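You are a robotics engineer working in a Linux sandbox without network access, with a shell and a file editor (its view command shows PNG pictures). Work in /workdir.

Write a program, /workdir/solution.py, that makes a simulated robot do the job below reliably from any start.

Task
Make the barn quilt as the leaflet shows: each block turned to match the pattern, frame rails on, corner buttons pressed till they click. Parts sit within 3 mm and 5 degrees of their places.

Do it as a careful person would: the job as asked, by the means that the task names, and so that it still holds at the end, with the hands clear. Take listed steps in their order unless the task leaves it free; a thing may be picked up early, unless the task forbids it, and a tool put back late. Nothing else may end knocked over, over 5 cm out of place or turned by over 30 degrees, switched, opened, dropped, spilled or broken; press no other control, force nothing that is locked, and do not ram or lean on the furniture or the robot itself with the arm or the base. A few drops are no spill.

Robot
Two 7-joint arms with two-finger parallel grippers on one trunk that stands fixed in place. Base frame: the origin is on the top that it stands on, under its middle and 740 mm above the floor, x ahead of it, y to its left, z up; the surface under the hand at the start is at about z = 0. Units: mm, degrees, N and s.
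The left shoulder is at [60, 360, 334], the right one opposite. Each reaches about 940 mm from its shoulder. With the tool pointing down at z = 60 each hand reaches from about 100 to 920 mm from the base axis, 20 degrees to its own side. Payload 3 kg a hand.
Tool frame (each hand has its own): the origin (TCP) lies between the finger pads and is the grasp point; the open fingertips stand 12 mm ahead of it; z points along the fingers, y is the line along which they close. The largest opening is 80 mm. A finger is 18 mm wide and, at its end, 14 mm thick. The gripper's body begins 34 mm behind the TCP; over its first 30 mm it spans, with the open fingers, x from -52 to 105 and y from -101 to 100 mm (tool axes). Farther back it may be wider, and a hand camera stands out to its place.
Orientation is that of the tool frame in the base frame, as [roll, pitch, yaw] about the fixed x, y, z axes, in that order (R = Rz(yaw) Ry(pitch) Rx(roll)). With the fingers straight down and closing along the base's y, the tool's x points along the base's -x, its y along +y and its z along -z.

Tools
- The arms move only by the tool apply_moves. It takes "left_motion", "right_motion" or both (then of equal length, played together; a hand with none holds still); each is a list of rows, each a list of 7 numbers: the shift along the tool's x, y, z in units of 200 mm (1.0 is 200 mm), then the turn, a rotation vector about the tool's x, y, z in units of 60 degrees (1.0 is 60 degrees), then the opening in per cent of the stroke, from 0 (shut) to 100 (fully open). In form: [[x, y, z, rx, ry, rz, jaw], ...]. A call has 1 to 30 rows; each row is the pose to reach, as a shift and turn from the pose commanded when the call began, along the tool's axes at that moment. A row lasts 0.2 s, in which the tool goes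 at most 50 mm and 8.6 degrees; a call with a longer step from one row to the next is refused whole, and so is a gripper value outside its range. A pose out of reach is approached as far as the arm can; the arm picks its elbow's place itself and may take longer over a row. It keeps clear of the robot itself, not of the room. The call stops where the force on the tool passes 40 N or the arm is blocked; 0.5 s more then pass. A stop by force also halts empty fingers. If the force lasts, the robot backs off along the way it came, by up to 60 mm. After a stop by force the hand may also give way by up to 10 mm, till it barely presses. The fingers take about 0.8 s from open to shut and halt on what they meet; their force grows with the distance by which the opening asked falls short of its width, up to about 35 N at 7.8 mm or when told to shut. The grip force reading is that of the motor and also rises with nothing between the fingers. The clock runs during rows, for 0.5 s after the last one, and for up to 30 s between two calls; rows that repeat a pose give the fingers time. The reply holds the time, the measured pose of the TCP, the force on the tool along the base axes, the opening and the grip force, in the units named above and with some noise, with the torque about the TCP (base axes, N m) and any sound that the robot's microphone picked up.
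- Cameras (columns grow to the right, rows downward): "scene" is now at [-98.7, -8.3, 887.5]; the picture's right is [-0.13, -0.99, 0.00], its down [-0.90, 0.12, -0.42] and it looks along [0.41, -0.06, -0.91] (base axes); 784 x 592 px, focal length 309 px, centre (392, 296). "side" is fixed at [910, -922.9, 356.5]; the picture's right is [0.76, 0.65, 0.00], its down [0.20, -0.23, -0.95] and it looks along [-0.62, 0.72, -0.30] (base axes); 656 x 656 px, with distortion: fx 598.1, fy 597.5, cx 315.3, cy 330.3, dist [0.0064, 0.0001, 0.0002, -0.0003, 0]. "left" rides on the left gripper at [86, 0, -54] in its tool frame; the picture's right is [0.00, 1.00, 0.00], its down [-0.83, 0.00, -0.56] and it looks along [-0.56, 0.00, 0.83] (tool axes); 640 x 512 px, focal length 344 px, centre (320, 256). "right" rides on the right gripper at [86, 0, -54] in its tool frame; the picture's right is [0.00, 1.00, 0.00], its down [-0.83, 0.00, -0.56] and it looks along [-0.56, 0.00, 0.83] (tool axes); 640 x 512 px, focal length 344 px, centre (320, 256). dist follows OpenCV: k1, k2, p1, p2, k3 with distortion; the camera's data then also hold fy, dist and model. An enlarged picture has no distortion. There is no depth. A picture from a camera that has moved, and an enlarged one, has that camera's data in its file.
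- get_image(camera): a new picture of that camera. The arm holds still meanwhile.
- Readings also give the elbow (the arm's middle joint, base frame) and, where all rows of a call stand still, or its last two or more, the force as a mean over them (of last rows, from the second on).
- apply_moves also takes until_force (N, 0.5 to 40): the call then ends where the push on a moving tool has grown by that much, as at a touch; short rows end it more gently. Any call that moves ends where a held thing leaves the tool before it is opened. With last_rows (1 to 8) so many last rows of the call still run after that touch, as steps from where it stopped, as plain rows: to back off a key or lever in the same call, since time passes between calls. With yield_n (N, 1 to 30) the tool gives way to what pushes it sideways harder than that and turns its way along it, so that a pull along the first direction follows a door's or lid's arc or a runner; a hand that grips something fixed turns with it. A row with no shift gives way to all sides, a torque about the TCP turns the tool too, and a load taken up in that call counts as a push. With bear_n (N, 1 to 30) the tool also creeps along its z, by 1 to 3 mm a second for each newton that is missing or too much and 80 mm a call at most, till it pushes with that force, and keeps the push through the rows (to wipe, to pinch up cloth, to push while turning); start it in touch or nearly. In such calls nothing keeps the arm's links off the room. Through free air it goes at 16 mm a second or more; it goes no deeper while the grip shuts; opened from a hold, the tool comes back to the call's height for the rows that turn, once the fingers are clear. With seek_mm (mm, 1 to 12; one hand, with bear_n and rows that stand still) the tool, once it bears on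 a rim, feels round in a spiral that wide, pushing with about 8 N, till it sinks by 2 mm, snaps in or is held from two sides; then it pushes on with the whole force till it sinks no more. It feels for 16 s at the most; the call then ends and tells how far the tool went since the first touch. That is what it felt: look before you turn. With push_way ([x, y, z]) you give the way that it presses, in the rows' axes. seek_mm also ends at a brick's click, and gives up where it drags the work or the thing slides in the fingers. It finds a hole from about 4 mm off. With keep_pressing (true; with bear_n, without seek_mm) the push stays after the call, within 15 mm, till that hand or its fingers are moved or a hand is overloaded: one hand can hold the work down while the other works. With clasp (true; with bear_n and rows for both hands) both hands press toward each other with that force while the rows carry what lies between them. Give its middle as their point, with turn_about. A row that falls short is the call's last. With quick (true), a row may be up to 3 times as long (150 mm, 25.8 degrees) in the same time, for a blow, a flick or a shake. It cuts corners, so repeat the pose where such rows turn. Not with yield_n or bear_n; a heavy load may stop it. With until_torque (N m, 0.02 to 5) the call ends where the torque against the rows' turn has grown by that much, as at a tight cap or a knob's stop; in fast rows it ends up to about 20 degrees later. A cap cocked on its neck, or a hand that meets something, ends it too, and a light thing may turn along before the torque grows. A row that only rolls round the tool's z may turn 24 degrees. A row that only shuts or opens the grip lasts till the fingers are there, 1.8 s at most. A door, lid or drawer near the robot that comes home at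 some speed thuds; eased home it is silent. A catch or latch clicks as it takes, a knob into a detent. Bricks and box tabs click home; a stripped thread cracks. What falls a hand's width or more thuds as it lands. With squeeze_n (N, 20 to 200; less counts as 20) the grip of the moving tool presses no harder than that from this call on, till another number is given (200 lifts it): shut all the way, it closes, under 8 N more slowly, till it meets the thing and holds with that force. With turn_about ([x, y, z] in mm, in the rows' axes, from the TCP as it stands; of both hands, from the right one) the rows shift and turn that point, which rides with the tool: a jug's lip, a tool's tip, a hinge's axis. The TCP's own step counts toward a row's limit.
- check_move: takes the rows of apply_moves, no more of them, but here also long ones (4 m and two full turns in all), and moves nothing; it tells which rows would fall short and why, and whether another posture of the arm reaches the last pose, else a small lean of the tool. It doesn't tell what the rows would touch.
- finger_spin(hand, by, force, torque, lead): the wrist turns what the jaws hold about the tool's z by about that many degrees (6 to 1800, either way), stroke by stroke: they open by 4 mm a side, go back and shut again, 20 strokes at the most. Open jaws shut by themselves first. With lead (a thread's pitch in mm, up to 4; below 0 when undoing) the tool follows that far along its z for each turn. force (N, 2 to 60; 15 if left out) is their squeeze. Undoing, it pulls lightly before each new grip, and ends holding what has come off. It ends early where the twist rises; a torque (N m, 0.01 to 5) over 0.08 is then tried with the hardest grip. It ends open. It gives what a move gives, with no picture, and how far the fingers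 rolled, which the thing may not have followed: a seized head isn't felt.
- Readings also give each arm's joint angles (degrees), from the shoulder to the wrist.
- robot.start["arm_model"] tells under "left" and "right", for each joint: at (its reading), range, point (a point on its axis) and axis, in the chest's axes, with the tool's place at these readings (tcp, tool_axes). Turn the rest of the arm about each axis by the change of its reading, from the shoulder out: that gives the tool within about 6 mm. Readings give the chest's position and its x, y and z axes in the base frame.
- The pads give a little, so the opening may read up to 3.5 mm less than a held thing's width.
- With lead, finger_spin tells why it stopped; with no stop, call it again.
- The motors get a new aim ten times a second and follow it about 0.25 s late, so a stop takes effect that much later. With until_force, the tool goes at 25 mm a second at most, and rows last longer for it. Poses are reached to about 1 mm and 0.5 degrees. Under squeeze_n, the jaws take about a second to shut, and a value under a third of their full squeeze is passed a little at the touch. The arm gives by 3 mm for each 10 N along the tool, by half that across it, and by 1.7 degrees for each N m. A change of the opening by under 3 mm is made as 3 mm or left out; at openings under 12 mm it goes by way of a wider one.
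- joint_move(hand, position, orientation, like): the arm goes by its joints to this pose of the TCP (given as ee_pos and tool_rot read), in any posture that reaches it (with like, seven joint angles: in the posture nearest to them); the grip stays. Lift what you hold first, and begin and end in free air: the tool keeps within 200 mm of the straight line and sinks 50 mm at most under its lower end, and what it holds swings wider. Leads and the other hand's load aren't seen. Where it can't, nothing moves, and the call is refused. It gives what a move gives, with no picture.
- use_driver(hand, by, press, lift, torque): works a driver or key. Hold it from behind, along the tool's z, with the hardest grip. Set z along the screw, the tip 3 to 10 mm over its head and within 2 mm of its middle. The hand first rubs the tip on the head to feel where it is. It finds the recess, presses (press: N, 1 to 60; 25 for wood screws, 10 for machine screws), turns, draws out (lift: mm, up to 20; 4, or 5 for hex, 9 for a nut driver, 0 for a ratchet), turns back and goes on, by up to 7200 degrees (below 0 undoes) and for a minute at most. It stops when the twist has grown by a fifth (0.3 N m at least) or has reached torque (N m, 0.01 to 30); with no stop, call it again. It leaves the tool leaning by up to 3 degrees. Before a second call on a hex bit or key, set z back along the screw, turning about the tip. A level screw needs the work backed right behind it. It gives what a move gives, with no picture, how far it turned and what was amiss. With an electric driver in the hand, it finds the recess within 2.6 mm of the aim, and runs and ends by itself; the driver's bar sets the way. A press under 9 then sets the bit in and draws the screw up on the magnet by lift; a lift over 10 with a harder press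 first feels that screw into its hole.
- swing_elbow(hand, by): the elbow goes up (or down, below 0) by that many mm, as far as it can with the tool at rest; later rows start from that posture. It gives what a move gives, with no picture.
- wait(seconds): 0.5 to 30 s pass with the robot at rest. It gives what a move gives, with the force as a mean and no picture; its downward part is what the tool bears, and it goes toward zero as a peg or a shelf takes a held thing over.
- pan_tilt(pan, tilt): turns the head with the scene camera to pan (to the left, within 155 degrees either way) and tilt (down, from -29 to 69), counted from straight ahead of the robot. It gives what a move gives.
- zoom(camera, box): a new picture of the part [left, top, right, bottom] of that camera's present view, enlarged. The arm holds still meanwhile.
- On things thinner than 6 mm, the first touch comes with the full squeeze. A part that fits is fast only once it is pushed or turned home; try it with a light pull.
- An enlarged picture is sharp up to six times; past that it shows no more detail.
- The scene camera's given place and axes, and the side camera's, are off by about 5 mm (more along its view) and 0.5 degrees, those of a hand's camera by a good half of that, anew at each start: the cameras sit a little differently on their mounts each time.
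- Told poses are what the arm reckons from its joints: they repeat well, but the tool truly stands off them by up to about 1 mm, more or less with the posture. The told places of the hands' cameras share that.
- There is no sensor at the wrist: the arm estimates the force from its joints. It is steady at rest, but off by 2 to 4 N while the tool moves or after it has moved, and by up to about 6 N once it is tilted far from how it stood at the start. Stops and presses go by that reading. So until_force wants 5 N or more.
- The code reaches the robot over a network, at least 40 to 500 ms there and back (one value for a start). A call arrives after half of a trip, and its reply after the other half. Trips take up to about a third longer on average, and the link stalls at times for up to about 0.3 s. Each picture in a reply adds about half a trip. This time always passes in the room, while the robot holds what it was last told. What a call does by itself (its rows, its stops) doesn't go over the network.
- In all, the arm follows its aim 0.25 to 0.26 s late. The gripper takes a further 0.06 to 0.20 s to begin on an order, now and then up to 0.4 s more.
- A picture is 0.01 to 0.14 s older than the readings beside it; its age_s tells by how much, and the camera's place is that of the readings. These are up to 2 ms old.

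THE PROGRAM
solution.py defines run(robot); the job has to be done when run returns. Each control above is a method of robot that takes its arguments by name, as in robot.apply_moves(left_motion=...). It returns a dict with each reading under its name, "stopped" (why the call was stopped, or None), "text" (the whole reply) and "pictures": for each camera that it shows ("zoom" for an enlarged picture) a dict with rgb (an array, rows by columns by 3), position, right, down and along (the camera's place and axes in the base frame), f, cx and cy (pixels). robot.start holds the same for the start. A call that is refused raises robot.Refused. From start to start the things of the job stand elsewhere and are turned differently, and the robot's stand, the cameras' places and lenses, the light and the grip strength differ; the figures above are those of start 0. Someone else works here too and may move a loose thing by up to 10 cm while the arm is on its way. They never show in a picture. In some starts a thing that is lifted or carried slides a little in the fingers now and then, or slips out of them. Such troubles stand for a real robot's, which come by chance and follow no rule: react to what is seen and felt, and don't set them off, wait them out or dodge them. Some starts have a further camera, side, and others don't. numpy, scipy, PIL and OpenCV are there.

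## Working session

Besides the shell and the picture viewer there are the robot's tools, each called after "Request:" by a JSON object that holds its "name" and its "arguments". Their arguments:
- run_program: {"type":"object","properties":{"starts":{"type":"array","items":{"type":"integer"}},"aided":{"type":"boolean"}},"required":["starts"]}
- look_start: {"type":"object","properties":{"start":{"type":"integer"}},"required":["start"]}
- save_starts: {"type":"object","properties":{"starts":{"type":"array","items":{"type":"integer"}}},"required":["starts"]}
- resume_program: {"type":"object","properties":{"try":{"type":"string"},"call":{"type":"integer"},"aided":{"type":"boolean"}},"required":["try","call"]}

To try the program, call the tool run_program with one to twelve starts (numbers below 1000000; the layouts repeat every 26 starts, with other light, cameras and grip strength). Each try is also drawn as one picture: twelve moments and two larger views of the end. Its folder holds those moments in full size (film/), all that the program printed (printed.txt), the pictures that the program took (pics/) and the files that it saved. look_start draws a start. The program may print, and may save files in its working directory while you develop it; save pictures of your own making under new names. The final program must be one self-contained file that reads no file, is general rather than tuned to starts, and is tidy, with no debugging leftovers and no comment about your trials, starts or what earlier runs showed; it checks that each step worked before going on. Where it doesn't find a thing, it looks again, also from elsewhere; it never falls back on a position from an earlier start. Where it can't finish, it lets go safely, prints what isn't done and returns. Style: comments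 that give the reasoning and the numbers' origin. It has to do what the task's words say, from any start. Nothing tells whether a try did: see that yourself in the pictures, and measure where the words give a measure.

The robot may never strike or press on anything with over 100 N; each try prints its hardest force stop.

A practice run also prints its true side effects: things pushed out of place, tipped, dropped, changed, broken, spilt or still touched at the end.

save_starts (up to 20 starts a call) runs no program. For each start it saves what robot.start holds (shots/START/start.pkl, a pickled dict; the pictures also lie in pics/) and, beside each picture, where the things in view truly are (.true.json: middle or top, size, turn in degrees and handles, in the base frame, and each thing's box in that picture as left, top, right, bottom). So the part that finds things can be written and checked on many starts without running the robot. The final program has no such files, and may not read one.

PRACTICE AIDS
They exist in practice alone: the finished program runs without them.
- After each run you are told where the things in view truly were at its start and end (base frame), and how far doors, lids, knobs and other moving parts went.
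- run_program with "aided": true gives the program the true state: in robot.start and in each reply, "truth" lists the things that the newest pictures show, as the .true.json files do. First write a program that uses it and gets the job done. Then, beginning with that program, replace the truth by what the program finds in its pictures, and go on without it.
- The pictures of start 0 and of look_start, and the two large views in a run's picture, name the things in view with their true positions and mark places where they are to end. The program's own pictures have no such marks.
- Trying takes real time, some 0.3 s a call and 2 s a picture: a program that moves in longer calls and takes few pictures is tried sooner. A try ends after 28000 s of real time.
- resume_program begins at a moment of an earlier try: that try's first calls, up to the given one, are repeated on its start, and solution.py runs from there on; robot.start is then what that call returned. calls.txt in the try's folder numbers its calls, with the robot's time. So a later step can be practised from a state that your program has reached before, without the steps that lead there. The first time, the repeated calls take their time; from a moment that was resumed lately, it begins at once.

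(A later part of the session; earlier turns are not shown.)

View /tmp/o.png

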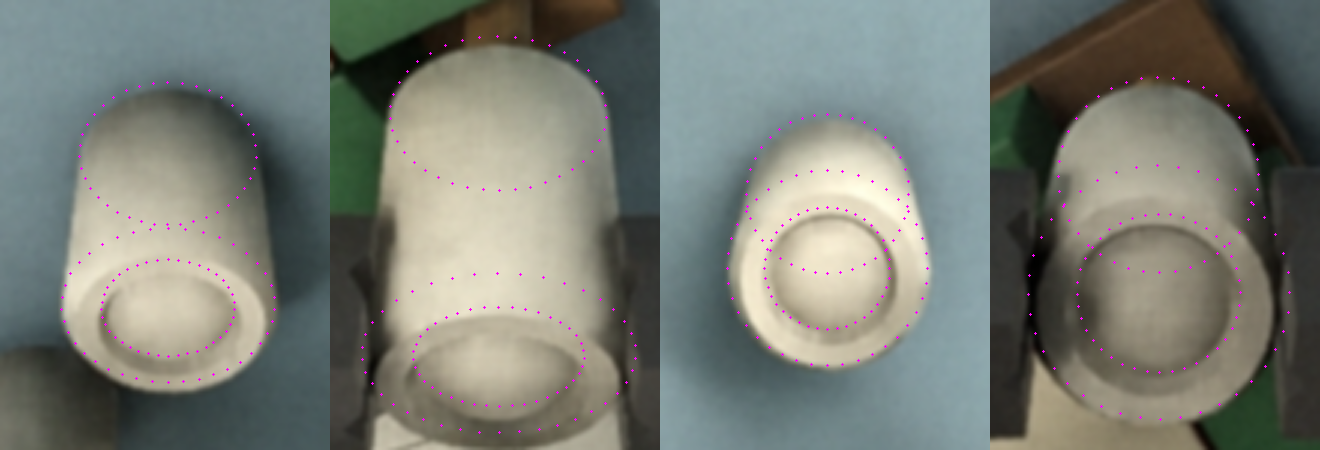

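```bash
cd /workdir; cat > dev/t_b.py <<'E'
exec(open('/workdir/dev/real.py').read())
from scipy.optimize import minimize
R=Run('010_start0');b=R.calib();cases=[]
for g in R.grips():
    if g<505: continue
    G=R.tool(g);I=[i for i in R.pics(g,g+12) if 20<R.reading(i)['right_width']<25][:2]
    grasp=inverse(shift(*G[:2,3]))@G
    cases+=[([R.view(i) for i in R.pics(0,g)[-2:]],shift(*G[:2,3]))]+[([R.view(i)],R.tool(i)@inverse(grasp)) for i in I]
def model(p): return [(np.r_[circle(p[0],p[1],p[2],sides=24),circle(p[3],0,sides=24),circle(p[4],p[5],sides=24)],classes(WHITE),ANY-classes(WHITE))]
def cost(p,show=False):
    out=model(p);M=[]
    for V,T in cases:
        f=Fit(V,T,out,doubt([2,2,.3],[.1,.1,.1]),(2,));M.append(np.minimum(np.abs(misfits([Edges(v,f.T,out,1.5) for v in V],f.T)[0]),1.5))
    return np.concatenate(M).mean()
p=np.array([12,1.5,29.5,10.5,10.5,31.]);c=cost(p);print('old',cost([12,1.5,30,10.3,10.3,32]),c)
for st in (.8,.4,.4,.2):
    for k in range(6):
        for d in (st,-st):
            q=p.copy();q[k]+=d*(.3 if k==0 else 1);e=cost(q)
            if e<c: p,c=q,e;break
    print(p,round(c,3))
E
python dev/t_b.py | cut -c1-200
```

```text
old 0.5166483697496513 0.523219166120184
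[12.   1.5 29.5 10.5 11.3 31. ] 0.486
[12.   1.9 29.1 10.1 11.3 31. ] 0.47
[12.   1.9 29.1 10.1 11.3 31. ] 0.47
[12.   1.9 29.1 10.1 11.3 31. ] 0.47
```

```bash
cd /workdir; f() { awk -F'[][]' -v a=$2 -v b=$3 '$2>=a && $2<=b' runs/$1/log.txt | sed -E 's/([0-9]\.[0-9]{2})[0-9]+/\1/g; s/stopped in row [0-9]+ \(right hand\): //; s/"the force on the tool changed.*//' | cut -c1-170; }; declare -f f > dev/f.sh; f 010_start4 160 180; f 010_start4 300 317;  f 010_start4 595 612; f 010_start4 868 881
```

```text
[166] held counts 83 84 112 [-0.1  0.   0.1  0.   0.2  0. ]
[166] miss [ 0.5  1.1 15.5] grasp [ 0.1 -0.2 22.8] (0.55, array([240.6, -88.8,   0.7]), 8.53)
[169] held counts 77 76 112 [-0.1 -0.   0.1  0.   0.2  0. ]
[169] miss [0.2 0.3 0.5] grasp [ 0.  -0.1 22.6] (0.59, array([240.6, -88.6,   0.7]), 8.52)
[170] down False 16.73 17.37 [-1.0, -0.1, 0.3]
[174] press 9 32.66 [-0.1, 0.4, 1.0] [
[178] share 0.68
[178] 252 s: the blue striped block does not sit in its place
[300] held counts 79 79 124 [-0.  0. -0. -0.  0.  0.]
[300] miss [1.8 0.6 0.7] grasp [-0.4 -0.4 21.5] (0.61, array([239.6, -85. ,   0.5]), 7.38)
[303] held counts 81 85 124 [ 0. -0.  0.  0.  0.  0.]
[303] miss [1.7 0.4 0.2] grasp [ 0.  -0.2 21.6] (0.56, array([237.5, -84.8,   1.4]), 7.37)
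[306] held counts 80 80 124 [-0. -0.  0.  0.  0.  0.]
[306] miss [0.8 0.6 0.3] grasp [-0.4 -0.4 21.5] (0.55, array([237.6, -85. ,   1.4]), 7.36)
[308] down True 32.34 25.65 [0.3, -0.5, 2.1]
[311] held counts 82 82 124 [-0.  0. -0. -0.  0.  0.]
[311] miss [0.1 0.2 0.2] grasp [-0.4 -0.3 21.6] (0.58, array([237.5, -85. ,   1.4]), 7.35)
[312] down True 31.95 25.46 [-0.1, 0.3, 1.2]
[315] held counts 76 80 124 [ 0.  -0.1  0.  -0.   0.   0. ]
[315] miss [0.2 0.2 0.1] grasp [-0.4 -0.6 21.6] (0.58, array([237.7, -84.9,   1.4]), 7.36)
[316] down True 32.54 25.55 [-0.2, 0.0, 2.0]
[317] 421 s: the red triangle block does not go into its place
[595] held counts 89 91 121 [ 0.1  0.1 -0.1  0.3  0.   0.1]
[595] miss [ 0.6  0.  13.5] grasp [-0.2 -0.3 22.5] (0.68, array([239.4, -84.7,   0.4]), 7.54)
[598] held counts 81 82 121 [ 0.   0.1 -0.1  0.2  0.   0. ]
[598] miss [0.3 0.1 0.3] grasp [ 0.  -0.3 22.5] (0.63, array([239.6, -84.6,   0.5]), 7.49)
[599] down False 24.58 24.38 [0.1, -0.2, 1.9]
[603] press 9 32.39 [-0.2, -0.2, 2.5] [
[607] share 1.0
[607] 739 s: a red triangle block is in place
[879] held counts 5 8 14 [-1.1 -1.9  7.5 -3.8  2.2 -0. ]
[879] miss [ 1.4  5.2 34.6] grasp [ 0.5  1.4 25.8] (0.83, array([239.8, -83.6,   0.3]), 7.55)
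[880] 1126 s: something lies on the board
```

```bash
cd /workdir; cat >> dev/real.py <<'E'
    def board_at(s,i):
        """the board with its filled places, by the truth of the pictures up to call i"""
        T=next(T for k in range(i,-1,-1) if isinstance(s.L[k][2],dict) for T in [s.board_truth(k)] if len(T));b=Board(T)
        for k in range(max(i-400,0),i+1):
            for t in (isinstance(s.L[k][2],dict) and s.truth(k)) or []:
                if t['name'] in NAME and abs(t['foot_top_z'][0]-12)<1.5:
                    B=s.board_truth(k);B=B if len(B or []) else T
                    for p in b.open_places(NAME[t['name']]):
                        if gap(B@p.on_board,shift(*t['centre']))<5: p.filled=True
        return b
def edges_pic(v,T,outlines,span=1.5):
    im=canvas(v);e=Edges(v,T,outlines,span);m=e.misfit(T)[0]
    for c,_,_ in outlines:
        for p in v.pixels(v.local(apply(T,outline_points(v,T,c)[0]))):
            if np.abs(p).max()<2000: cv2.circle(im,tuple(np.int32(p)),1,(255,255,0),-1)
    for p,d in zip(e.targets,m): cv2.circle(im,tuple(np.int32(p)),2,(0,255,0) if abs(d)<1.5 else (0,0,255),-1)
    return im
E
sed -i 's/B=B if len(B or \[\]) else T/B=B if len(B) else T/' dev/real.py; sed -i "s/return t and flat(\*t\[0\]\['centre'\]\[:2\],t\[0\]\['yaw'\])/return flat(*t[0]['centre'][:2],t[0]['yaw']) if t else []/" dev/real.py
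cat > dev/t_b.py <<'E'
exec(open('/workdir/dev/real.py').read())
R=Run('010_start4');R.calib();ims=[];print(step_of(R.cams['right'].mount)*[1,1,1,57,57,57])
for i,T in ((303,flat(237.5,-84.8,7.37,1.4)),(178,None)):
    b=R.board_at(i);v=R.view(i);print(b.T[:2,3],yaw_of(b.T),sum(p.filled for p in b.places))
    if T is None:
        im=canvas(v)
        for p in b.seated():
            if p.kind is STRIPED:
                p.T=p.T
                for u,l,c in zip(v.pixels(v.local(apply(p.T,p.kind.top))),v.labels_at(apply(p.T,p.kind.top)),p.kind.top_colours): cv2.circle(im,tuple(np.int32(u)),2,(0,255,0) if l==c else (0,0,255),-1)
        ims+=[im,canvas(v,True)]
    else:
        T=T@turn(2,round((yaw_of(b.T)-yaw_of(T))/90)*90);ims+=[edges_pic(v,T,b.outlines()),canvas(v,True)]
sheet(ims,2,'/tmp/o.png')
E
python dev/t_b.py | cut -c1-200
```

```text
[-0.53  3.59  7.16 -0.13 -0.03 -0.01]
[239. -85.] -83.0 7
[238. -85.] -82.0 5
```

View /tmp/o.png

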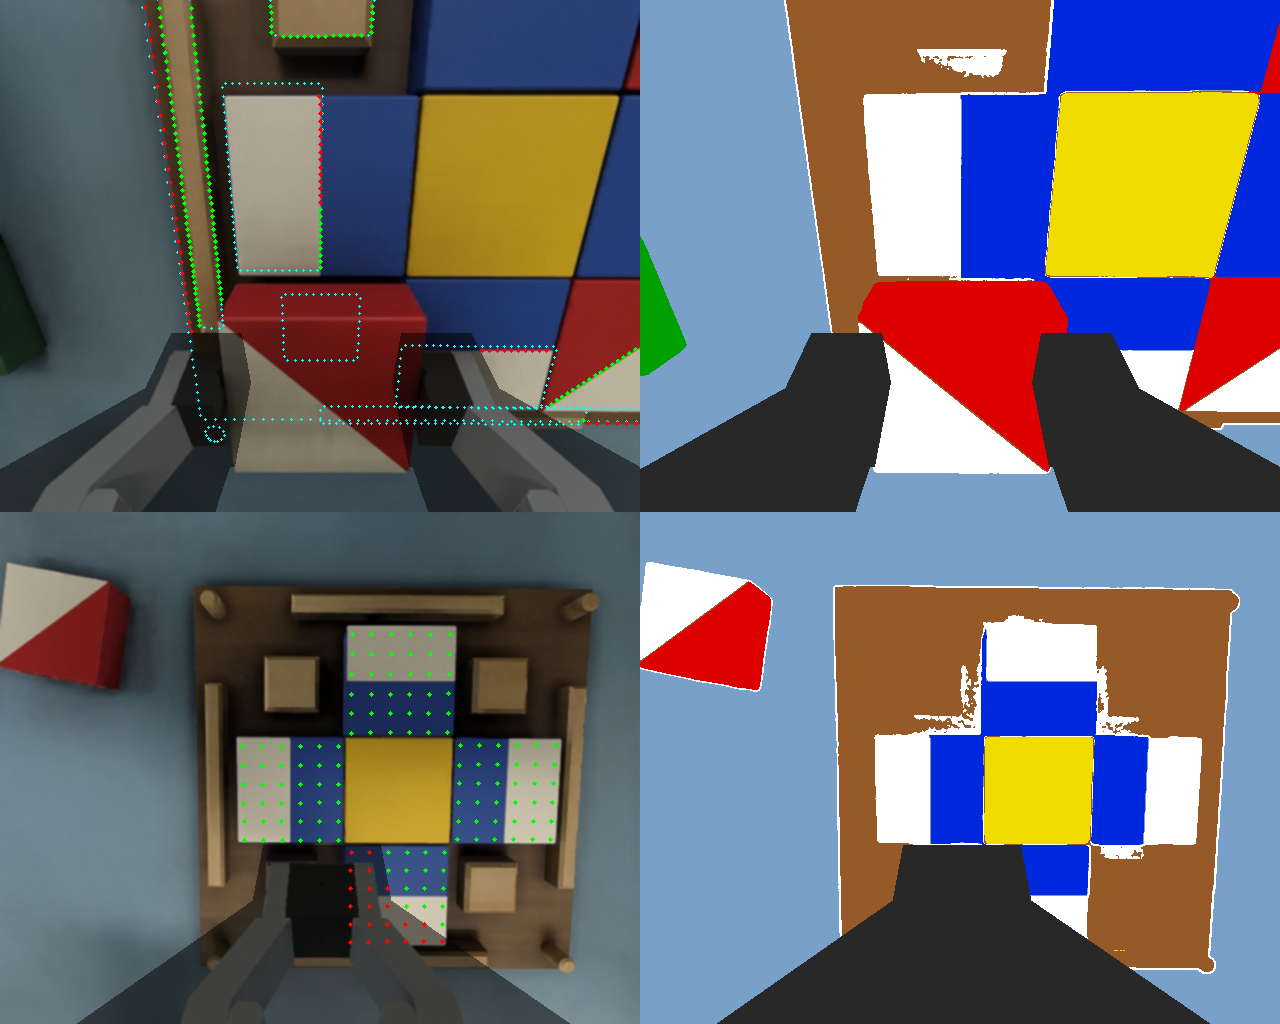

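```bash
cd /workdir; . dev/f.sh; python - <<'E'
import re
for s in (0,2,4,9):
    for l in open(f'/workdir/runs/010_start{s}/log.txt'):
        m=re.match(r'\[(\d+)\] held counts (\d+) (\d+) (\d+) \[(.*)\]',l)
        if m and int(m[3])>1.15*int(m[2])+2 and int(m[4])>30: print(s,l.strip())
E
python dev/calls.py 010_start4 170-177 | cut -c1-125; echo; python dev/calls.py 010_start2 4-9 558 596-604 | cut -c1-200; python dev/calls.py 010_start9 232-248 | cut -c1-150
```

```text
0 [316] held counts 28 82 98 [-0.2  0.8 -1.2  4.1 -0.4 -0.1]
2 [148] held counts 19 74 63 [ 0.1  0.2 -6.7  0.7  0.   0.1]
2 [364] held counts 17 83 107 [-0.4 -0.  -3.6 -0.1  1.7 -0.1]
4 [200] held counts 28 104 113 [ 2.   0.4 -0.3  0.1 -6.3 -0.1]
9 [62] held counts 39 55 62 [-0.  -0.1  0.7 -3.1  0.5  0.3]
170 apply r 13 242.7 [191.1, -96.0, 39.3] [179 -30   8] [  76    9   -9 -163 -110  154   32] w 48.5 F [-1.0, -0.1, 0.3] 
171 apply r 1 243.7 [191.1, -96.0, 39.4] [179 -30   8] [  76    9   -9 -163 -109  154   32] w 59.6 F [-1.1, 0.0, 1.5] 
172 apply r 1 244.4 [191.0, -95.8, 57.6] [179 -29   8] [  75    4   -9 -165 -104  154   25] w 59.6 F [-0.2, 1.0, 0.7] 
173 apply r 1 245.8 [190.9, -96.5, 57.4] [179 -30   8] [  75    4   -9 -165 -104  154   25] w 0.0 F [-0.3, 0.2, 0.2] 
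174 apply r 15 248.9 [190.7, -96.4, 47.6] [179 -30   8] [  75    7   -9 -164 -107  154   29] w 0.0 F [-0.1, 0.4, 1.0] stopped
175 apply r 1 249.7 [191.2, -96.4, 57.5] [179 -30   8] [  75    4   -9 -165 -104  154   25] w 0.0 F [-1.0, -0.7, 0.3] 
176 apply r 3 251.0 [213.3, -51.6, 107.8] [179 -29   8] [  74   -3   -9 -163  -85  154    2] w 0.0 F [-0.2, -0.2, 1.3] 

4 joint l [ -73  -31   -4 -117    0   85    2] 5.3 [132.5, -0.4, 550.4] [178   1 144] [ -73  -32   -4 -117    0   85    3] w 30.1 F [-0.8, -0.5, 0.5] 
5 joint_move REFUSED it found no way there; nothing moved
6 joint l [ -92  -49   -3 -121    0   73    3] 6.6 [26.8, 114.8, 587.0] [177   2 127] [ -88  -49   -5 -122   -1   73    5] w 30.1 F [-2.1, -1.5, -0.1] 
7 joint_move REFUSED it found no way there; nothing moved
8 joint l [ -99  -57   -4 -124    0   66    4] 7.6 [2.2, 182.7, 593.3] [177   2 118] [ -95  -58   -6 -124   -1   66    7] w 30.1 F [-0.5, -0.4, 0.0] 
9 joint l [-110  -65   -3 -126    0   60    3] 8.7 [-0.1, 247.6, 591.6] [177   2 110] [-106  -66   -4 -126    0   60    6] w 30.1 F [-1.7, -4.1, -0.2] 
558 check_move right hand would fall short: row 17, 20, 21 (row 17: the arm would meet the robot's body; short by 47.0 mm and 243.0 degrees; another posture of the arm reaches the last pose)
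596 get_image right
597 apply r 3 763.5 [268.2, -688.3, 121.3] [179  12  54] [   3   -2  -62 -158  -37  158  146] w 43.8 F [1.2, 0.2, -3.0] 
598 apply r 1 764.6 [268.4, -688.4, 121.4] [179  11  54] [   3   -2  -62 -158  -37  158  146] w 29.7 F [-0.1, 0.5, -3.3] 
600 get_image right
601 apply r 1 768.0 [268.4, -688.4, 121.4] [179  11  54] [   3   -2  -62 -158  -37  158  146] w 43.8 F [0.0, 0.5, -3.3] 
602 apply r 2 769.0 [268.0, -687.7, 51.8] [-179   11   54] [ -12   17  -39 -158   -4  175  124] w 43.8 F [-1.2, 0.1, -0.7] 
604 get_image right
232 apply r 3 400.6 [312.2, -185.8, 131.8] [180 -14 139] [  20  -13   12 -168   31  146   90] w 0.0 F [-1.2, 1.6, -0.9] 
234 get_image right
235 joint r [ -28  -12    8 -153   21  135   60] 405.4 [433.3, -469.7, 198.4] [170  -9 129] [ -27  -12    7 -153   20  135   60] w 0.0 F [-1.3, 2.7, 0
236 joint r [ -76  -11    4 -139   10  125   30] 407.9 [215.5, -784.5, 277.1] [171  -1 116] [ -73  -11    0 -139   10  125   30] w 0.0 F [-0.6, 0.6, 0
237 joint r [-125  -10    0 -125    0  115    0] 410.3 [-225.1, -767.1, 365.4] [-180    0   99] [-120  -10   -4 -125    0  115    0] w 0.0 F [-0.9, 1.
238 joint l [ 111  -33    1 -114    0   82   -1] 414.2 [-86.3, 682.7, 585.7] [-177    1  -20] [ 111  -33    2 -114    0   82   -1] w 30.1 F [0.9, 0.0,
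239 joint_move REFUSED it found no way there; nothing moved
240 joint l [ 107  -45    0 -108    0   66   -1] 415.8 [-16.0, 584.2, 661.0] [-177    2  -25] [ 107  -45    0 -108    0   66   -1] w 30.1 F [0.1, 0.5,
241 joint l [ 104  -57   -1 -102    0   50   -2] 417.2 [46.1, 458.1, 702.4] [-177    4  -29] [ 104  -57   -1 -103    0   50   -1] w 30.1 F [0.2, 0.5, 
242 joint l [ 42 -52   0 -99   0  50  -8] 419.9 [154.8, 443.2, 710.4] [-178    1  -84] [ 42 -52   0 -99   0  50  -8] w 30.1 F [1.4, -1.2, -1.2] 
243 joint l [-19 -46   0 -96   0  50 -16] 422.6 [206.0, 313.0, 716.9] [-178    0 -138] [-17 -46   0 -96  -1  50 -14] w 30.1 F [1.1, 1.3, -0.6] 
244 joint l [ -38  -11   -1 -105   -2   99  -64] 425.5 [449.0, 24.3, 515.5] [-176   -3 -110] [ -36  -11   -3 -105   -2   99  -64] w 30.1 F [0.0, -0.2,
245 joint_move REFUSED it found no way there; nothing moved
246 joint l [ -48    6   -2 -110   -3  123  -89] 429.1 [437.2, -120.0, 345.0] [-177   -7  -95] [-119   20   74 -109  -27  119  -73] w 30.1 F [2.5, 0.2
247 joint l [ -89   22   36 -112  -15  134  -94] 431.5 [414.8, -155.6, 219.6] [-175   -2  -86] [-118   45   72 -109  -49  120  -73] w 30.1 F [-0.2, 0.
248 joint_move REFUSED it found no way there; nothing moved
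```

```bash
cd /workdir; cat > dev/t_jm.py <<'E'
exec(open('/workdir/dev/real.py').read())
np.set_printoptions(legacy='1.25')
def polegap(h,q):
    b=ball_centres(link_frames(h,q))[MOVING];d=np.hypot(b[:,1],(b-POLE_FOOT)@np.cross(POLE_AXIS,[0,1,0]))-POLE_RADIUS-BALL_RADIUS[MOVING];k=d.argmin();return int(d[k]),int(BALL_LINK[MOVING][k]),int(b[k,2])
ok=[];seen=set()
for name in sys.argv[1:]:
    L=pickle.load(open(f'/workdir/runs/{name}/calls.pkl','rb'));last=L[0][2]
    for i,(n,kw,r) in enumerate(L):
        if n=='joint_move':
            h=kw['hand'];q=np.array(kw['like'])*SIGNS[h]+ZEROS;q0=postures(last)[h]
            way=min(polegap(h,q0+(q-q0)*t) for t in np.linspace(0,1,9));P=tool_at(h,q0+np.linspace(0,1,9)[:,None]*(q-q0))[:,:3,3]
            bad='REF' if isinstance(r,str) else 'DEV' if apart(h,postures(r)[h],q)>40 else ''
            key=(name,bad,tuple(np.int32(q/10)))
            if bad and key not in seen and len(seen)<26: seen.add(key);print(name[-2:],i,bad,h[0],np.int32(q0).tolist(),np.int32(q).tolist(),'pole',polegap(h,q),way[0],'z',np.int32(P[[0,-1],2]),np.int32(postures(r)[h][:3]) if bad=='DEV' else '')
            elif not bad: ok.append((way,h))
        if isinstance(r,dict) and 'right_joint angles' in r: last=r
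print(len(ok),sorted(ok)[:10])
E
python dev/t_jm.py 010_start0 010_start2 010_start4 010_start9
```

```text
t2 5 REF l [-73, -32, -4, -117, 0, 85, 3] [-110, -65, -3, -126, 0, 60, 3] pole (176, 8, 650) 38 z [550 591] 
t4 902 REF l [55, -4, -59, -141, -10, 145, -73] [-64, 1, -3, -149, -6, 160, -117] pole (154, 8, 221) 154 z [220 160] 
t4 903 DEV l [55, -4, -59, -141, -10, 145, -73] [-4, -1, -31, -145, -8, 153, -95] pole (245, 4, 650) 245 z [220 197] [ 53 -49 -88]
t4 904 DEV l [53, -49, -88, -139, -69, 123, -55] [-5, -23, -45, -144, -37, 142, -86] pole (184, 4, 651) 19 z [197 315] [ 16 -39 -63]
t4 905 DEV l [16, -39, -63, -141, -57, 129, -73] [-24, -18, -33, -145, -31, 145, -95] pole (201, 5, 620) 100 z [316 302] [ 17 -46 -67]
t4 906 DEV l [17, -46, -67, -141, -66, 121, -73] [-23, -22, -35, -145, -36, 140, -95] pole (188, 5, 625) 64 z [302 317] [ 19 -57 -66]
t4 907 DEV l [19, -57, -66, -141, -73, 108, -73] [-22, -27, -34, -145, -39, 134, -95] pole (186, 5, 634) 39 z [317 344] [ 24 -71 -62]
t4 908 REF l [24, -71, -62, -140, -78, 92, -73] [-20, -34, -32, -144, -42, 126, -95] pole (191, 5, 643) 16 z [345 379] 
t4 909 DEV l [24, -71, -62, -140, -78, 92, -73] [1, -52, -47, -142, -60, 109, -84] pole (114, 5, 611) 16 z [345 403] [  44   75 -123]
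t4 915 REF l [-41, 9, -24, -148, 5, 155, -62] [-53, 5, -14, -148, 0, 158, -89] pole (135, 8, 189) 135 z [104 129] 
t4 916 REF l [-41, 9, -24, -148, 5, 155, -62] [-57, 8, -16, -148, -1, 155, -101] pole (83, 8, 174) 83 z [104 108] 
t4 919 DEV l [-81, 8, 9, -148, -9, 155, -73] [-69, 8, -3, -148, -5, 155, -87] pole (94, 8, 171) 94 z [106 106] [-117   11   41]
t4 921 REF l [-117, 11, 41, -147, -24, 153, -73] [-87, 4, 2, -149, -11, 160, -84] pole (33, 8, 200) 33 z [106 140] 
t4 927 DEV l [-126, 8, 41, -148, -25, 156, -74] [-95, 5, 19, -148, -15, 158, -95] pole (92, 8, 197) 42 z [123 134] [-150   19   70]
t4 928 DEV l [-150, 19, 70, -145, -46, 149, -74] [-107, 10, 33, -147, -26, 155, -95] pole (110, 8, 174) 68 z [134 107] [-147   30   70]
t4 929 DEV l [-147, 30, 70, -143, -59, 140, -73] [-89, 12, 37, -147, -38, 158, -81] pole (174, 4, 621) 34 z [107 103] [-107   17   55]
t4 931 DEV l [-107, 17, 55, -146, -50, 153, -73] [-86, 9, 25, -147, -28, 156, -95] pole (177, 4, 628) 136 z [104 107] [-132   29   69]
t4 934 DEV l [-99, 2, 38, -147, -29, 162, -71] [-82, 1, 17, -148, -17, 161, -94] pole (179, 8, 227) 179 z [176 167] [-152   42   86]
t4 935 DEV l [-152, 42, 86, -142, -73, 132, -58] [-129, 21, 64, -149, -54, 140, -101] pole (101, 4, 583) 22 z [167  86] [-53  27  -2]
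t4 942 REF l [-65, 5, 0, -143, -8, 150, -63] [-72, -2, 1, -143, 1, 151, -102] pole (155, 8, 272) 155 z [148 218] 
t4 944 DEV l [24, -47, -91, -137, -65, 123, -42] [-22, -22, -44, -143, -30, 142, -94] pole (153, 5, 622) 2 z [182 319] [  7 -49 -67]
t4 945 DEV l [7, -49, -67, -139, -63, 121, -73] [-31, -23, -32, -144, -29, 141, -110] pole (179, 6, 509) 49 z [319 339] [  33   71 -113]
t4 948 DEV l [-15, 8, -11, -120, 12, 128, -59] [-70, 1, 2, -149, 4, 161, -146] pole (160, 6, 349) 160 z [254 160] [ 22  68 -90]
t9 239 REF l [111, -33, 2, -114, 0, 82, -1] [104, -57, -1, -102, 0, 50, -2] pole (119, 3, 575) 119 z [585 702] 
t9 245 REF l [-36, -11, -3, -105, -2, 99, -64] [-60, 24, -2, -114, -3, 148, -114] pole (169, 4, 588) 169 z [514 161] 
t9 246 DEV l [-36, -11, -3, -105, -2, 99, -64] [-48, 6, -2, -110, -3, 123, -89] pole (220, 4, 638) 220 z [514 344] [-119   20   74]
238 [((22, 8, 183), 'right'), ((23, 8, 207), 'right'), ((24, 5, 387), 'right'), ((26, 5, 682), 'left'), ((37, 5, 726), 'left'), ((37, 8, 643), 'left'), ((39, 6, 385), 'right'), ((40, 5, 346), 'right'), ((40, 6, 385), 'right'), ((41, 5, 322), 'right')]
```

```bash
cd /workdir; python - <<'E'
import pickle
s=pickle.load(open('shots/0/start.pkl','rb'))
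for h in ('left','right'):
    m=s['arm_model'][h];J=m['joints'] if isinstance(m,dict) and 'joints' in m else m
    print(h,[j['range'] for j in J])
E
grep -n "LOWEST\|HIGHEST\|q\[\.\.\., 6\]\|q\[:, 6\]" src/*.py | cut -c1-140; python dev/calls.py 010_start2 168-170 319-321 555-557 | cut -c1-230; python dev/calls.py 010_start9 102-104 | cut -c1-230
```

```text
src/c_arm.py:11:LOWEST = np.array([-164.0, -99, -164, -174, -164, 1, -164]) + 2.5      # 2.5 degrees to spare
src/c_arm.py:12:HIGHEST = np.array([164.0, 99, 164, -6, 164, 213, 164]) - 2.5
src/c_arm.py:113:            stuck = ((q[busy] <= LOWEST) & (step < 0)) | ((q[busy] >= HIGHEST) & (step > 0))
src/c_arm.py:117:        q[busy] = np.clip(q[busy] + step, LOWEST, HIGHEST)
src/c_arm.py:131:    q = np.clip(q, LOWEST, HIGHEST)
src/c_arm.py:135:    q[:, 6] = np.degrees(np.arctan2(along_y, along_x))
src/c_arm.py:136:    return np.clip(q, LOWEST, HIGHEST)
src/f_plan.py:73:        clearance, slack = self.gaps(q, load).min(-1), np.minimum(q - LOWEST, HIGHEST - q).min(1)
src/f_plan.py:125:        q[..., 6] = wrap(q[..., 6] + sweep - heading(B) + heading(A))
src/f_plan.py:178:        stops = np.clip(stops, LOWEST, HIGHEST)
src/f_plan.py:306:        postures, awkward = motion.descend(np.clip(guesses, LOWEST, HIGHEST), ends[i, j], fingers)
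169 get_image right
170 check_move right hand would fall short: row 16, 17, 18, 19 (row 16: the arm would meet the robot's body; short by 7.0 mm and 122.0 degrees; another posture of the arm reaches the last pose)
320 get_image right
321 check_move right hand would fall short: row 19, 20 (row 19: joint 5, 6 at its end (1 is at the shoulder); short by 2.0 mm and 43.0 degrees; another posture of the arm reaches the last pose)
555 apply r 2 725.0 [277.7, -675.2, 52.5] [-179  -15 -125] [  -6   18  -45 -158  -24  175  -35] w 43.8 F [-0.8, 0.3, -1.4] 
557 get_image right
103 get_image right
104 check_move right hand would fall short: row 21 (row 21: the arm would meet the robot's body; short by 0.0 mm and 4.0 degrees; another posture of the arm reaches the last pose)Traceback (most recent call last):
  File "<stdin>", line 5, in <module>
TypeError: string indices must be integers, not 'str'
```

```bash
cd /workdir; python - <<'E'
import pickle
s=pickle.load(open('shots/0/start.pkl','rb'))
for h in ('left','right'):
    m=s['arm_model'][h];print(h,list(m)[:12],[v['range'] for k,v in m.items() if isinstance(v,dict) and 'range' in v] or m.get('range'))
E
cat > dev/t_cm.py <<'E'
exec(open('/workdir/dev/real.py').read())
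np.set_printoptions(legacy='1.25')
for name,i in (('010_start2',170),('010_start2',321),('010_start2',558),('010_start9',104)):
    R=Run(name);T=R.tool(i);q=postures(R.reading(i))['right'];rows=np.array(R.L[i][1]['right_motion']);m=Motion('right',room_of(int(name[9:])),postures(R.reading(i))['left'],[]);A=T
    first=int(re.search(r'row (\d+)',R.L[i][2]['text'])[1]);print(name,i,len(rows))
    for k,r in enumerate(rows):
        B=T@nudge(r[:6]*ROW_UNITS)
        for U in between(A,B): q,ok=reach('right',q[None],U[None],8);q=q[0]
        if first-3<=k<=first: print('  ',k+1,np.int32(B[:3,3]),int(heading(B)),'step',int(angle_between(A,B)),np.int32(q),ok[0],why(m,q,EMPTY_FINGERS))
        A=B
E
python dev/t_cm.py | cut -c1-190
```

```text
left ['at', 'range', 'point', 'axis', 'slides', 'tcp', 'tool_axes'] [[-164.0, 164.0], [-99.0, 99.0], [-164.0, 164.0], [6.0, 174.0], [-164.0, 164.0], [-33.0, 179.0], [-209.0, 119.0]]
right ['at', 'range', 'point', 'axis', 'slides', 'tcp', 'tool_axes'] [[-164.0, 164.0], [-99.0, 99.0], [-164.0, 164.0], [6.0, 174.0], [-164.0, 164.0], [-33.0, 179.0], [-209.0, 119.0]]
010_start2 170 19
   14 [ 276 -139   72] 79 step 14 [  63    4   -4 -164   92  175  -67] True {}
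   15 [ 279 -161   72] 64 step 14 [  62    4   -5 -163  105  178  -67] True {}
   16 [ 280 -182   72] 50 step 14 [  62    5   -7 -162  120  180  -70] True {}
   17 [ 280 -202   72] 35 step 14 [  65    6  -14 -160  137  182  -76] True {}
010_start2 321 21
   17 [ 320 -142   72] 47 step 14 [ 120   26  -70 -154   40  139    9] True {}
   18 [ 320 -142   72] 32 step 14 [ 119   27  -70 -153   45  136   18] True {}
   19 [ 320 -142   72] 18 step 14 [ 118   27  -71 -153   50  134   27] True {}
   20 [ 270 -171   72] 20 step 1 [ 134   22  -82 -163   50  140   28] True {}
010_start2 558 22
   15 [ 286 -553   72] -143 step 14 [ -25   21  -38 -152 -112  210 -119] True {}
   16 [ 314 -490   72] -130 step 13 [ -18   19  -33 -154 -114  207 -119] True {}
   17 [ 326 -424   72] -116 step 13 [ -11   17  -28 -156 -115  205 -119] True {}
   18 [ 322 -360   72] -103 step 13 [  -5   15  -22 -158 -117  203 -120] True {}
010_start9 104 27
   19 [247 -13  70] -141 step 14 [  32   11   25 -155  -19  165  -97] True {}
   20 [247 -13  70] -127 step 14 [  29   11   27 -155  -21  165 -110] True {}
   21 [247 -13  70] -112 step 14 [  26   11   30 -155  -23  164 -123] True {}
   22 [247 -13  70] -97 step 14 [  23   12   32 -155  -25  164 -136] True {}
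```

```bash
cd /workdir; cat > dev/t_b.py <<'E'
exec(open('/workdir/dev/real.py').read())
R=Run('010_start2');R.calib();ims=[];M=Map(room_of(2));M.board=R.board_at(590)
for i in R.pics(588,612):
    v=R.view(i);M.hide_fixtures(v);sh=M.observe(v,SIGHT);im=canvas(v)
    print(i,[(p.kind.name[:3],p.T[:2,3].round(1),round(yaw_of(p.T),1),round(p.blur,2),p in sh) for p in M.parts if p.kind is RAIL])
    for p in M.parts: draw(im,v,p.corners())
    if i in(600,604): ims.append(im)
sheet(ims,2,'/tmp/o.png',.8)
E
python dev/t_b.py | cut -c1-200; cat > dev/t_c.py <<'E'
exec(open('/workdir/dev/real.py').read())
R=Run('010_start9');b=R.board_at(230);room=room_of(9);Q=postures(R.reading(232));parts=[Part(NAME[t['name']],flat(*t['centre'][:2],t['yaw'])) for t in things(9) if t['name'] in NAME and t['name'][0] in 'rg']
p=Part(STRIPED,flat(15,-167,-166));m=Motion('right',room,Q['left'],[]);g=Ground([x.corners() for x in parts])
G=list(part_grasps(p,True));print(len(G),len(picks(m,g,p.T,49,G)))
P=np.array([p.T@x for x,c in G]);ok=g.headroom(P,hand_points(56))>.5;print(ok.sum())
best(m,P[ok],finger_points(69)[::2],[(int(heading(x)),int(180-lean_of(x))) for x in P[ok]])
E
python dev/t_c.py | cut -c1-200
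```

```text
592 [('fra', array([ 277.5, -675.3]), np.float64(54.6), np.float64(0.5), True)]
596 [('fra', array([ 274. , -680.6]), np.float64(54.5), np.float64(0.35), True)]
600 [('fra', array([ 277.7, -674.8]), np.float64(54.6), np.float64(0.5), True)]
604 [('fra', array([ 274.4, -679.6]), np.float64(54.5), np.float64(0.35), True)]
609 [('fra', array([ 277.7, -674.7]), np.float64(54.6), np.float64(0.5), True)]
280 30
278
    right (-76, 0) 0 21 [  76   15    5 -165 -127  178  -29] {}
    right (-76, 0) -80 21 [ 158   17  -28 -168  118  170  133] {}
    right (-76, 11) 0 18 [ 143   31  -52 -162 -113  204  -33] {}
    right (104, 14) 0 16 [  34   17   48 -171  -60  158   84] {}
```

View /tmp/o.png

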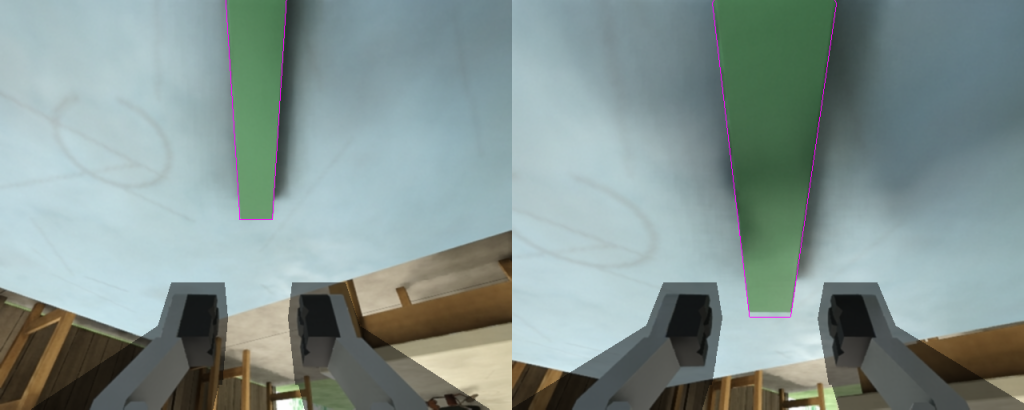

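```bash
cd /workdir; cat > /tmp/e3.py <<'E'
exec(open('/workdir/dev/sub.py').read())
# left wrist
sub('c_arm.py','FLANGE_TO_TCP = shift(z=207) @ turn(2, 135)\n','FLANGE_TO_TCP = {"left": shift(z=207) @ turn(2, 225), "right": shift(z=207) @ turn(2, 135)}\n')
sub('c_arm.py','ZEROS = np.array([0, 0, 0, 0, 0, 180, 45])','ZEROS = {"left": np.array([0, 0, 0, 0, 0, 180, -45]), "right": np.array([0, 0, 0, 0, 0, 180, 45])}')
sub('c_arm.py','@ FLANGE_TO_TCP\n','@ FLANGE_TO_TCP[hand]\n')
sub('g_rig.py','SIGNS[hand] + ZEROS\n','SIGNS[hand] + ZEROS[hand]\n');sub('g_rig.py','(q - ZEROS)','(q - ZEROS[hand])')
import re
for f in ('fake.py','load.py','t_jm.py'):
    s=open('/workdir/dev/'+f).read();s=re.sub(r'SIGNS\[(\w+)\]\+ZEROS',r'SIGNS[\1]+ZEROS[\1]',s).replace('(q-ZEROS)*SIGNS[h]','(q-ZEROS[h])*SIGNS[h]');open('/workdir/dev/'+f,'w').write(s)
s=open('/workdir/dev/calls.py').read().replace('+[0,0,0,0,0,180,45]',"+[0,0,0,0,0,180,45 if h=='right' else -45]");open('/workdir/dev/calls.py','w').write(s)
# pieces
s=open('/workdir/src/b_kit.py').read()
a=s.index("TABLE, WHITE");b=s.index("# Sizes are")
s=s[:a]+'''# The colour classes of pixels.  PALE wood and the BACKGROUND occur only in sketches of a model.
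TABLE, WHITE, WOOD, YELLOW, RED, BLUE, GREEN, UNSEEN, PALE, BACKGROUND = range(10)
NEW = UNSEEN + 1      # is added to the class of a pixel that no known thing accounts for

'''+s[b:]
a=s.index("        # The edges are rounded");b=s.index("        self.top, self.top_colours")
s=s[:a]+'''        # Rounded edges are taken as chamfers: 0.5 mm on blocks and rails, 2 mm on buttons.
        if self.round:
            self.corners = np.r_[circle(half[0], 2, height - 2), circle(half[0] - 1.9, 0), circle(half[0] - 0.8, height)]
        else:
            self.corners = np.r_[box_corners(*half, 0.5, height - 0.5), box_corners(*(self.half - 0.5), 0, height)]
        self.patch, self.pieces = None, [(self.corners, colour)]      # convex pieces in the order of painting
        if white_patch:
            self.patch = np.c_[np.array(white_patch) * self.half, np.full(len(white_patch), height)]
            self.pieces.append((self.patch, WHITE))
'''+s[b:]
s=s.replace('(12.0, 12.0), 32.0, 30)','(12.0, 12.0), 31.0, 30)')
a=s.index("    def outlines(self):")
s=s[:a]+'''    def pieces(self, view):
        """Convex pieces with their colours, in the order in which to paint them for a view.
        The upright sides of the pegs are too dark against the board to give an edge."""
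        eye, sides, tops = apply(inverse(self.T), view.T[None, :3, 3])[0], [], []
        for place in sorted(self.places, key=lambda place: -gap(place.on_board, shift(*eye))):
            kind, T = place.kind, place.on_board
            if not place.filled:
                peg = [(apply(T, np.r_[PEGS[kind], PEGS[kind] * [1, 1, 0]]), UNSEEN), (apply(T, PEGS[kind]), PALE)]
                sides += peg
                tops += peg[1:] * kind.round
            else:
                sides.append((apply(T, kind.corners), kind.colour))
                top = kind.corners[kind.corners[:, 2] + BOARD_TOP > QUILT_TOP - 1] if not kind.round else np.r_[
                    kind.corners[kind.corners[:, 2] > 20], circle(kind.half[0], QUILT_TOP - BOARD_TOP)]
                tops += [(apply(T, top), kind.colour)] + [(apply(T, points), colour) for points, colour in kind.pieces[1:]]
        return [(SLAB, WOOD)] + sides + sorted(tops, key=lambda piece: piece[0][:, 2].max() > QUILT_TOP + 1)
'''
open('/workdir/src/b_kit.py','w').write(s)
s=open('/workdir/src/d_vision.py').read()
s=s.replace('''    def hide(self, points):
        """Mark what the convex hull of these points covers as unseen."""
''','''    def paint(self, points, label):
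        """Give a class to what the convex hull of these points covers."""
''').replace('''hull = cv2.convexHull(np.clip(self.pixels(local), -2e4, 2e4).astype(np.int32))
            cv2.fillConvexPoly(self.labels, hull, UNSEEN)
''','''hull = cv2.convexHull(np.rint(np.clip(self.pixels(local), -2e4, 2e4)).astype(np.int32))
            cv2.fillConvexPoly(self.labels, hull, int(label))

    def hide(self, points):
        self.paint(points, UNSEEN)

    def sketch(self, T, pieces):
        """The view as it would be if it showed nothing but a thing at pose T."""
        view = copy.copy(self)
        view.labels = np.full_like(self.labels, BACKGROUND)
        for corners, colour in pieces:
            view.paint(apply(T, corners), colour)
        return view
''')
a=s.index("def outline_points(");b=s.index("    def window(")
s=s[:a]+'''def outline_points(view, T, corners):
    """Points 5 px apart along the outline of a convex solid (in its frame), and the outward normals."""
    local = view.local(apply(T, corners))
    if local[:, 2].min() < 5:
        return np.zeros((0, 3)), np.zeros((0, 2))
    pixels = view.pixels(local)
    hull = cv2.convexHull(pixels.astype(np.float32), returnPoints=False)[:, 0]
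    first, second = hull, np.roll(hull, -1)
    sides = pixels[second] - pixels[first]
    lengths = np.hypot(*sides.T)
    counts = np.clip(lengths // 5, lengths > 1.5, 60).astype(int)
    side = np.repeat(np.arange(len(hull)), counts)
    share = (np.arange(len(side)) - (np.cumsum(counts) - counts)[side] + 0.5) / counts[side]
    points = corners[first[side]] + share[:, None] * (corners[second] - corners[first])[side]
    return points, sides[side, ::-1] * [1, -1] / lengths[side, None]


def find_edges(view, pixels, normals, inner, outer, span):
    """Along each normal, the strongest step from the inner to the outer class within span pixels.
    Gives the offsets, and where a step was found and where it could have been seen."""
    offsets = np.arange(-span - 5, span + 6)
    line = (pixels[:, None] + offsets[:, None] * normals[:, None]).astype(np.float32)
    labels = view.read(line)
    rgb = cv2.remap(view.rgb, line[..., 0], line[..., 1], cv2.INTER_LINEAR)
    within = labels == np.where(inner == PALE, WOOD, inner)[:, None]
    beyond = np.where((outer == BACKGROUND)[:, None], ~within & (labels != UNSEEN), labels == outer[:, None])

'''+s[b:]
s=s.replace("fits = window((inner[:, None] >> labels) & 1, -4, -3, -2) + window((outer[:, None] >> labels) & 1, 2, 3, 4) == 6","fits = window(within.astype(int), -4, -3, -2) + window(beyond.astype(int), 2, 3, 4) == 6")
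s=s.replace("np.where((inner == outer)[:, None], contrast.mean(2) - 0.1","np.where(((inner == PALE) & (outer == WOOD))[:, None], contrast.mean(2) - 0.1")
a=s.index("class Edges:");b=s.index("        self.view, self.visible")
s=s[:a]+'''class Edges:
    """The edges that a view shows within span mm of those in a sketch of a thing at pose T."""

    def __init__(self, view, T, pieces, span):
        sketch = view.sketch(T, pieces)
        pieces = [piece for piece in pieces if piece[1] != UNSEEN]
        traced = [outline_points(view, T, corners) for corners, _ in pieces]
        points, normals = (np.vstack(column) for column in zip(*traced))
        inner = np.repeat([colour for _, colour in pieces], [len(each) for each, _ in traced])
        local = view.local(apply(T, points))
        pixels = view.pixels(local)
        outer = sketch.read(pixels + 3 * normals)
        keep = (sketch.read(pixels - 1.5 * normals) == inner) & (sketch.read(pixels + 1.5 * normals) == outer)
        keep &= (outer != inner) & (outer != UNSEEN) & (outer != PALE) & (view.read(pixels) != UNSEEN)
'''+s[b:]
s=s.replace("def __init__(self, views, guess, outlines, prior","def __init__(self, views, guess, pieces, prior").replace("Edges(view, self.T, outlines, span)","Edges(view, self.T, pieces, span)").replace("kind.outlines","kind.pieces")
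s=s.replace("    outlines = board.outlines()\n","").replace("Fit([view], board.T, outlines, loose","Fit([view], board.T, board.pieces(view), loose").replace("Edges(view, fit.T, outlines, 1.2)","Edges(view, fit.T, board.pieces(view), 1.2)").replace("board.outlines()","board.pieces(view)")
open('/workdir/src/d_vision.py','w').write(s)
for f in ('h_map.py','i_job.py'):
    s=open('/workdir/src/'+f).read().replace("board.outlines()","board.pieces(view)").replace("kind.outlines","kind.pieces");open('/workdir/src/'+f,'w').write(s)
s=open('/workdir/dev/real.py').read();a=s.index('def edges_pic')
open('/workdir/dev/real.py','w').write(s[:a]+'''def edges_pic(v,T,pieces,span=1.5):
    im=canvas(v);e=Edges(v,T,pieces,span);m=e.misfit(T)[0];sk=v.sketch(T,pieces).labels;im[cv2.morphologyEx(sk,cv2.MORPH_GRADIENT,np.ones((2,2)))>0]=(255,255,0)
    for p,d in zip(e.targets,m): cv2.circle(im,tuple(np.int32(p)),2,(0,255,0) if abs(d)<1.5 else (0,0,255),-1)
    return im
def fine_board(R,i):
    """board pose from the truth of the board and its seated parts in this reply"""
    tr=R.truth(i) or [];T=R.board_truth(i)
    if not len(T): return None
    b=R.board_at(i);A=[[0,0]];B=[T[:2,3]]
    for t in tr:
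        for p in b.places:
            if NAME.get(t['name']) is p.kind and abs(t['foot_top_z'][0]-12)<1.5 and gap(T@p.on_board,shift(*t['centre']))<5: A.append(p.on_board[:2,3]);B.append(t['centre'][:2])
    A,B=np.array(A,float),np.array(B,float);a,c=A-A.mean(0),B-B.mean(0);y0=np.radians(yaw_of(T))
    y=np.arctan2((a[:,0]*c[:,1]-a[:,1]*c[:,0]).sum()+1e4*np.sin(y0),(a*c).sum()+1e4*np.cos(y0));U=turn(2,np.degrees(y));U[:2,3]=B.mean(0)-U[:2,:2]@A.mean(0);b.T=U;return b
''')
E
python /tmp/e3.py; cat > dev/t_board.py <<'E'
exec(open('/workdir/dev/real.py').read())
np.set_printoptions(legacy='1.25');rng=np.random.default_rng(0)
for name in sys.argv[1:]:
    R=Run(name);R.calib();res=[];t0=time.time();none=0
    for i in R.pics(30):
        w=R.reading(i)['right_width']
        if R.L[i][1]['camera']!='right' or not R.L[i-1][0]=='wait': continue
        b=fine_board(R,i);tool=R.tool(i)
        if b is None or gap(tool,b.T)>135 or tool[2,3]>100 or not (21<w<25 or 46<w<50) or R.L[i-2][1]['right_motion'][-1][6]>0: continue
        v=R.view(i);k=STRIPED if w>40 else RAIL;true=b.T
        held=[t for t in R.truth(i) if t['name'] in NAME and t['foot_top_z'][0]>25]
        if held: t=held[0];v.hide(apply(flat(*t['centre'][:2],t['yaw'],t['foot_top_z'][0]),NAME[t['name']].corners*[1.1,1.1,1]))
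        elif w<25: v.hide(apply(tool,box_corners(16,14,-5,34)))
        M=Map(room_of(int(name[9:])%26));M.board=b;M.hide_fixtures(v);E=[]
        for k in range(2):
            b.T=true@flat(*rng.uniform(-2.5,2.5,2),rng.uniform(-1,1));f=M.track_board(v)
            if f: P=np.r_[tool[:2,3],0][None];E.append([*(apply(levelled(f.T)@inverse(true),P)-P)[0,:2],wrap(yaw_of(f.T)-yaw_of(true)),f.T[2,3],f.share,i])
        res+=E;none+=2-len(E)
    res=np.array(res);d=np.hypot(*(res[:,:2]-np.median(res[:,:2],0)).T)
    print(name,len(res),'none',none,'med',np.median(res[:,:5],0),'sd',res[:,:4].std(0),'minshare',res[:,4].min().round(2),'worst',[(int(res[k,5]),round(d[k],1),round(res[k,4],2)) for k in np.argsort(-d)[:4]],round(time.time()-t0))
E
python dev/t_board.py 010_start0 010_start2 010_start4 010_start9 | cut -c1-250
```

```text
010_start0 76 none 28 med [-0.37 -0.31 -0.12  0.74  0.85] sd [0.42 0.44 0.15 0.27] minshare 0.7 worst [(316, 1.2, 0.9), (316, 1.2, 0.88), (465, 1.1, 0.73), (465, 1.1, 0.72)] 11
010_start2 50 none 0 med [0.63 0.4  0.09 0.55 0.83] sd [0.37 0.32 0.11 0.29] minshare 0.64 worst [(367, 0.8, 0.9), (367, 0.8, 0.9), (364, 0.8, 0.82), (364, 0.8, 0.81)] 7
010_start4 168 none 0 med [0.53 0.37 0.15 0.74 0.87] sd [0.29 0.29 0.21 0.21] minshare 0.55 worst [(766, 1.2, 0.96), (766, 1.2, 0.96), (763, 1.2, 0.96), (763, 1.1, 0.96)] 18
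010_start9 16 none 0 med [-0.63  0.16 -0.29  0.72  0.7 ] sd [0.42 0.06 0.41 0.28] minshare 0.62 worst [(222, 0.9, 0.62), (222, 0.9, 0.64), (225, 0.8, 0.63), (225, 0.8, 0.63)] 1
```

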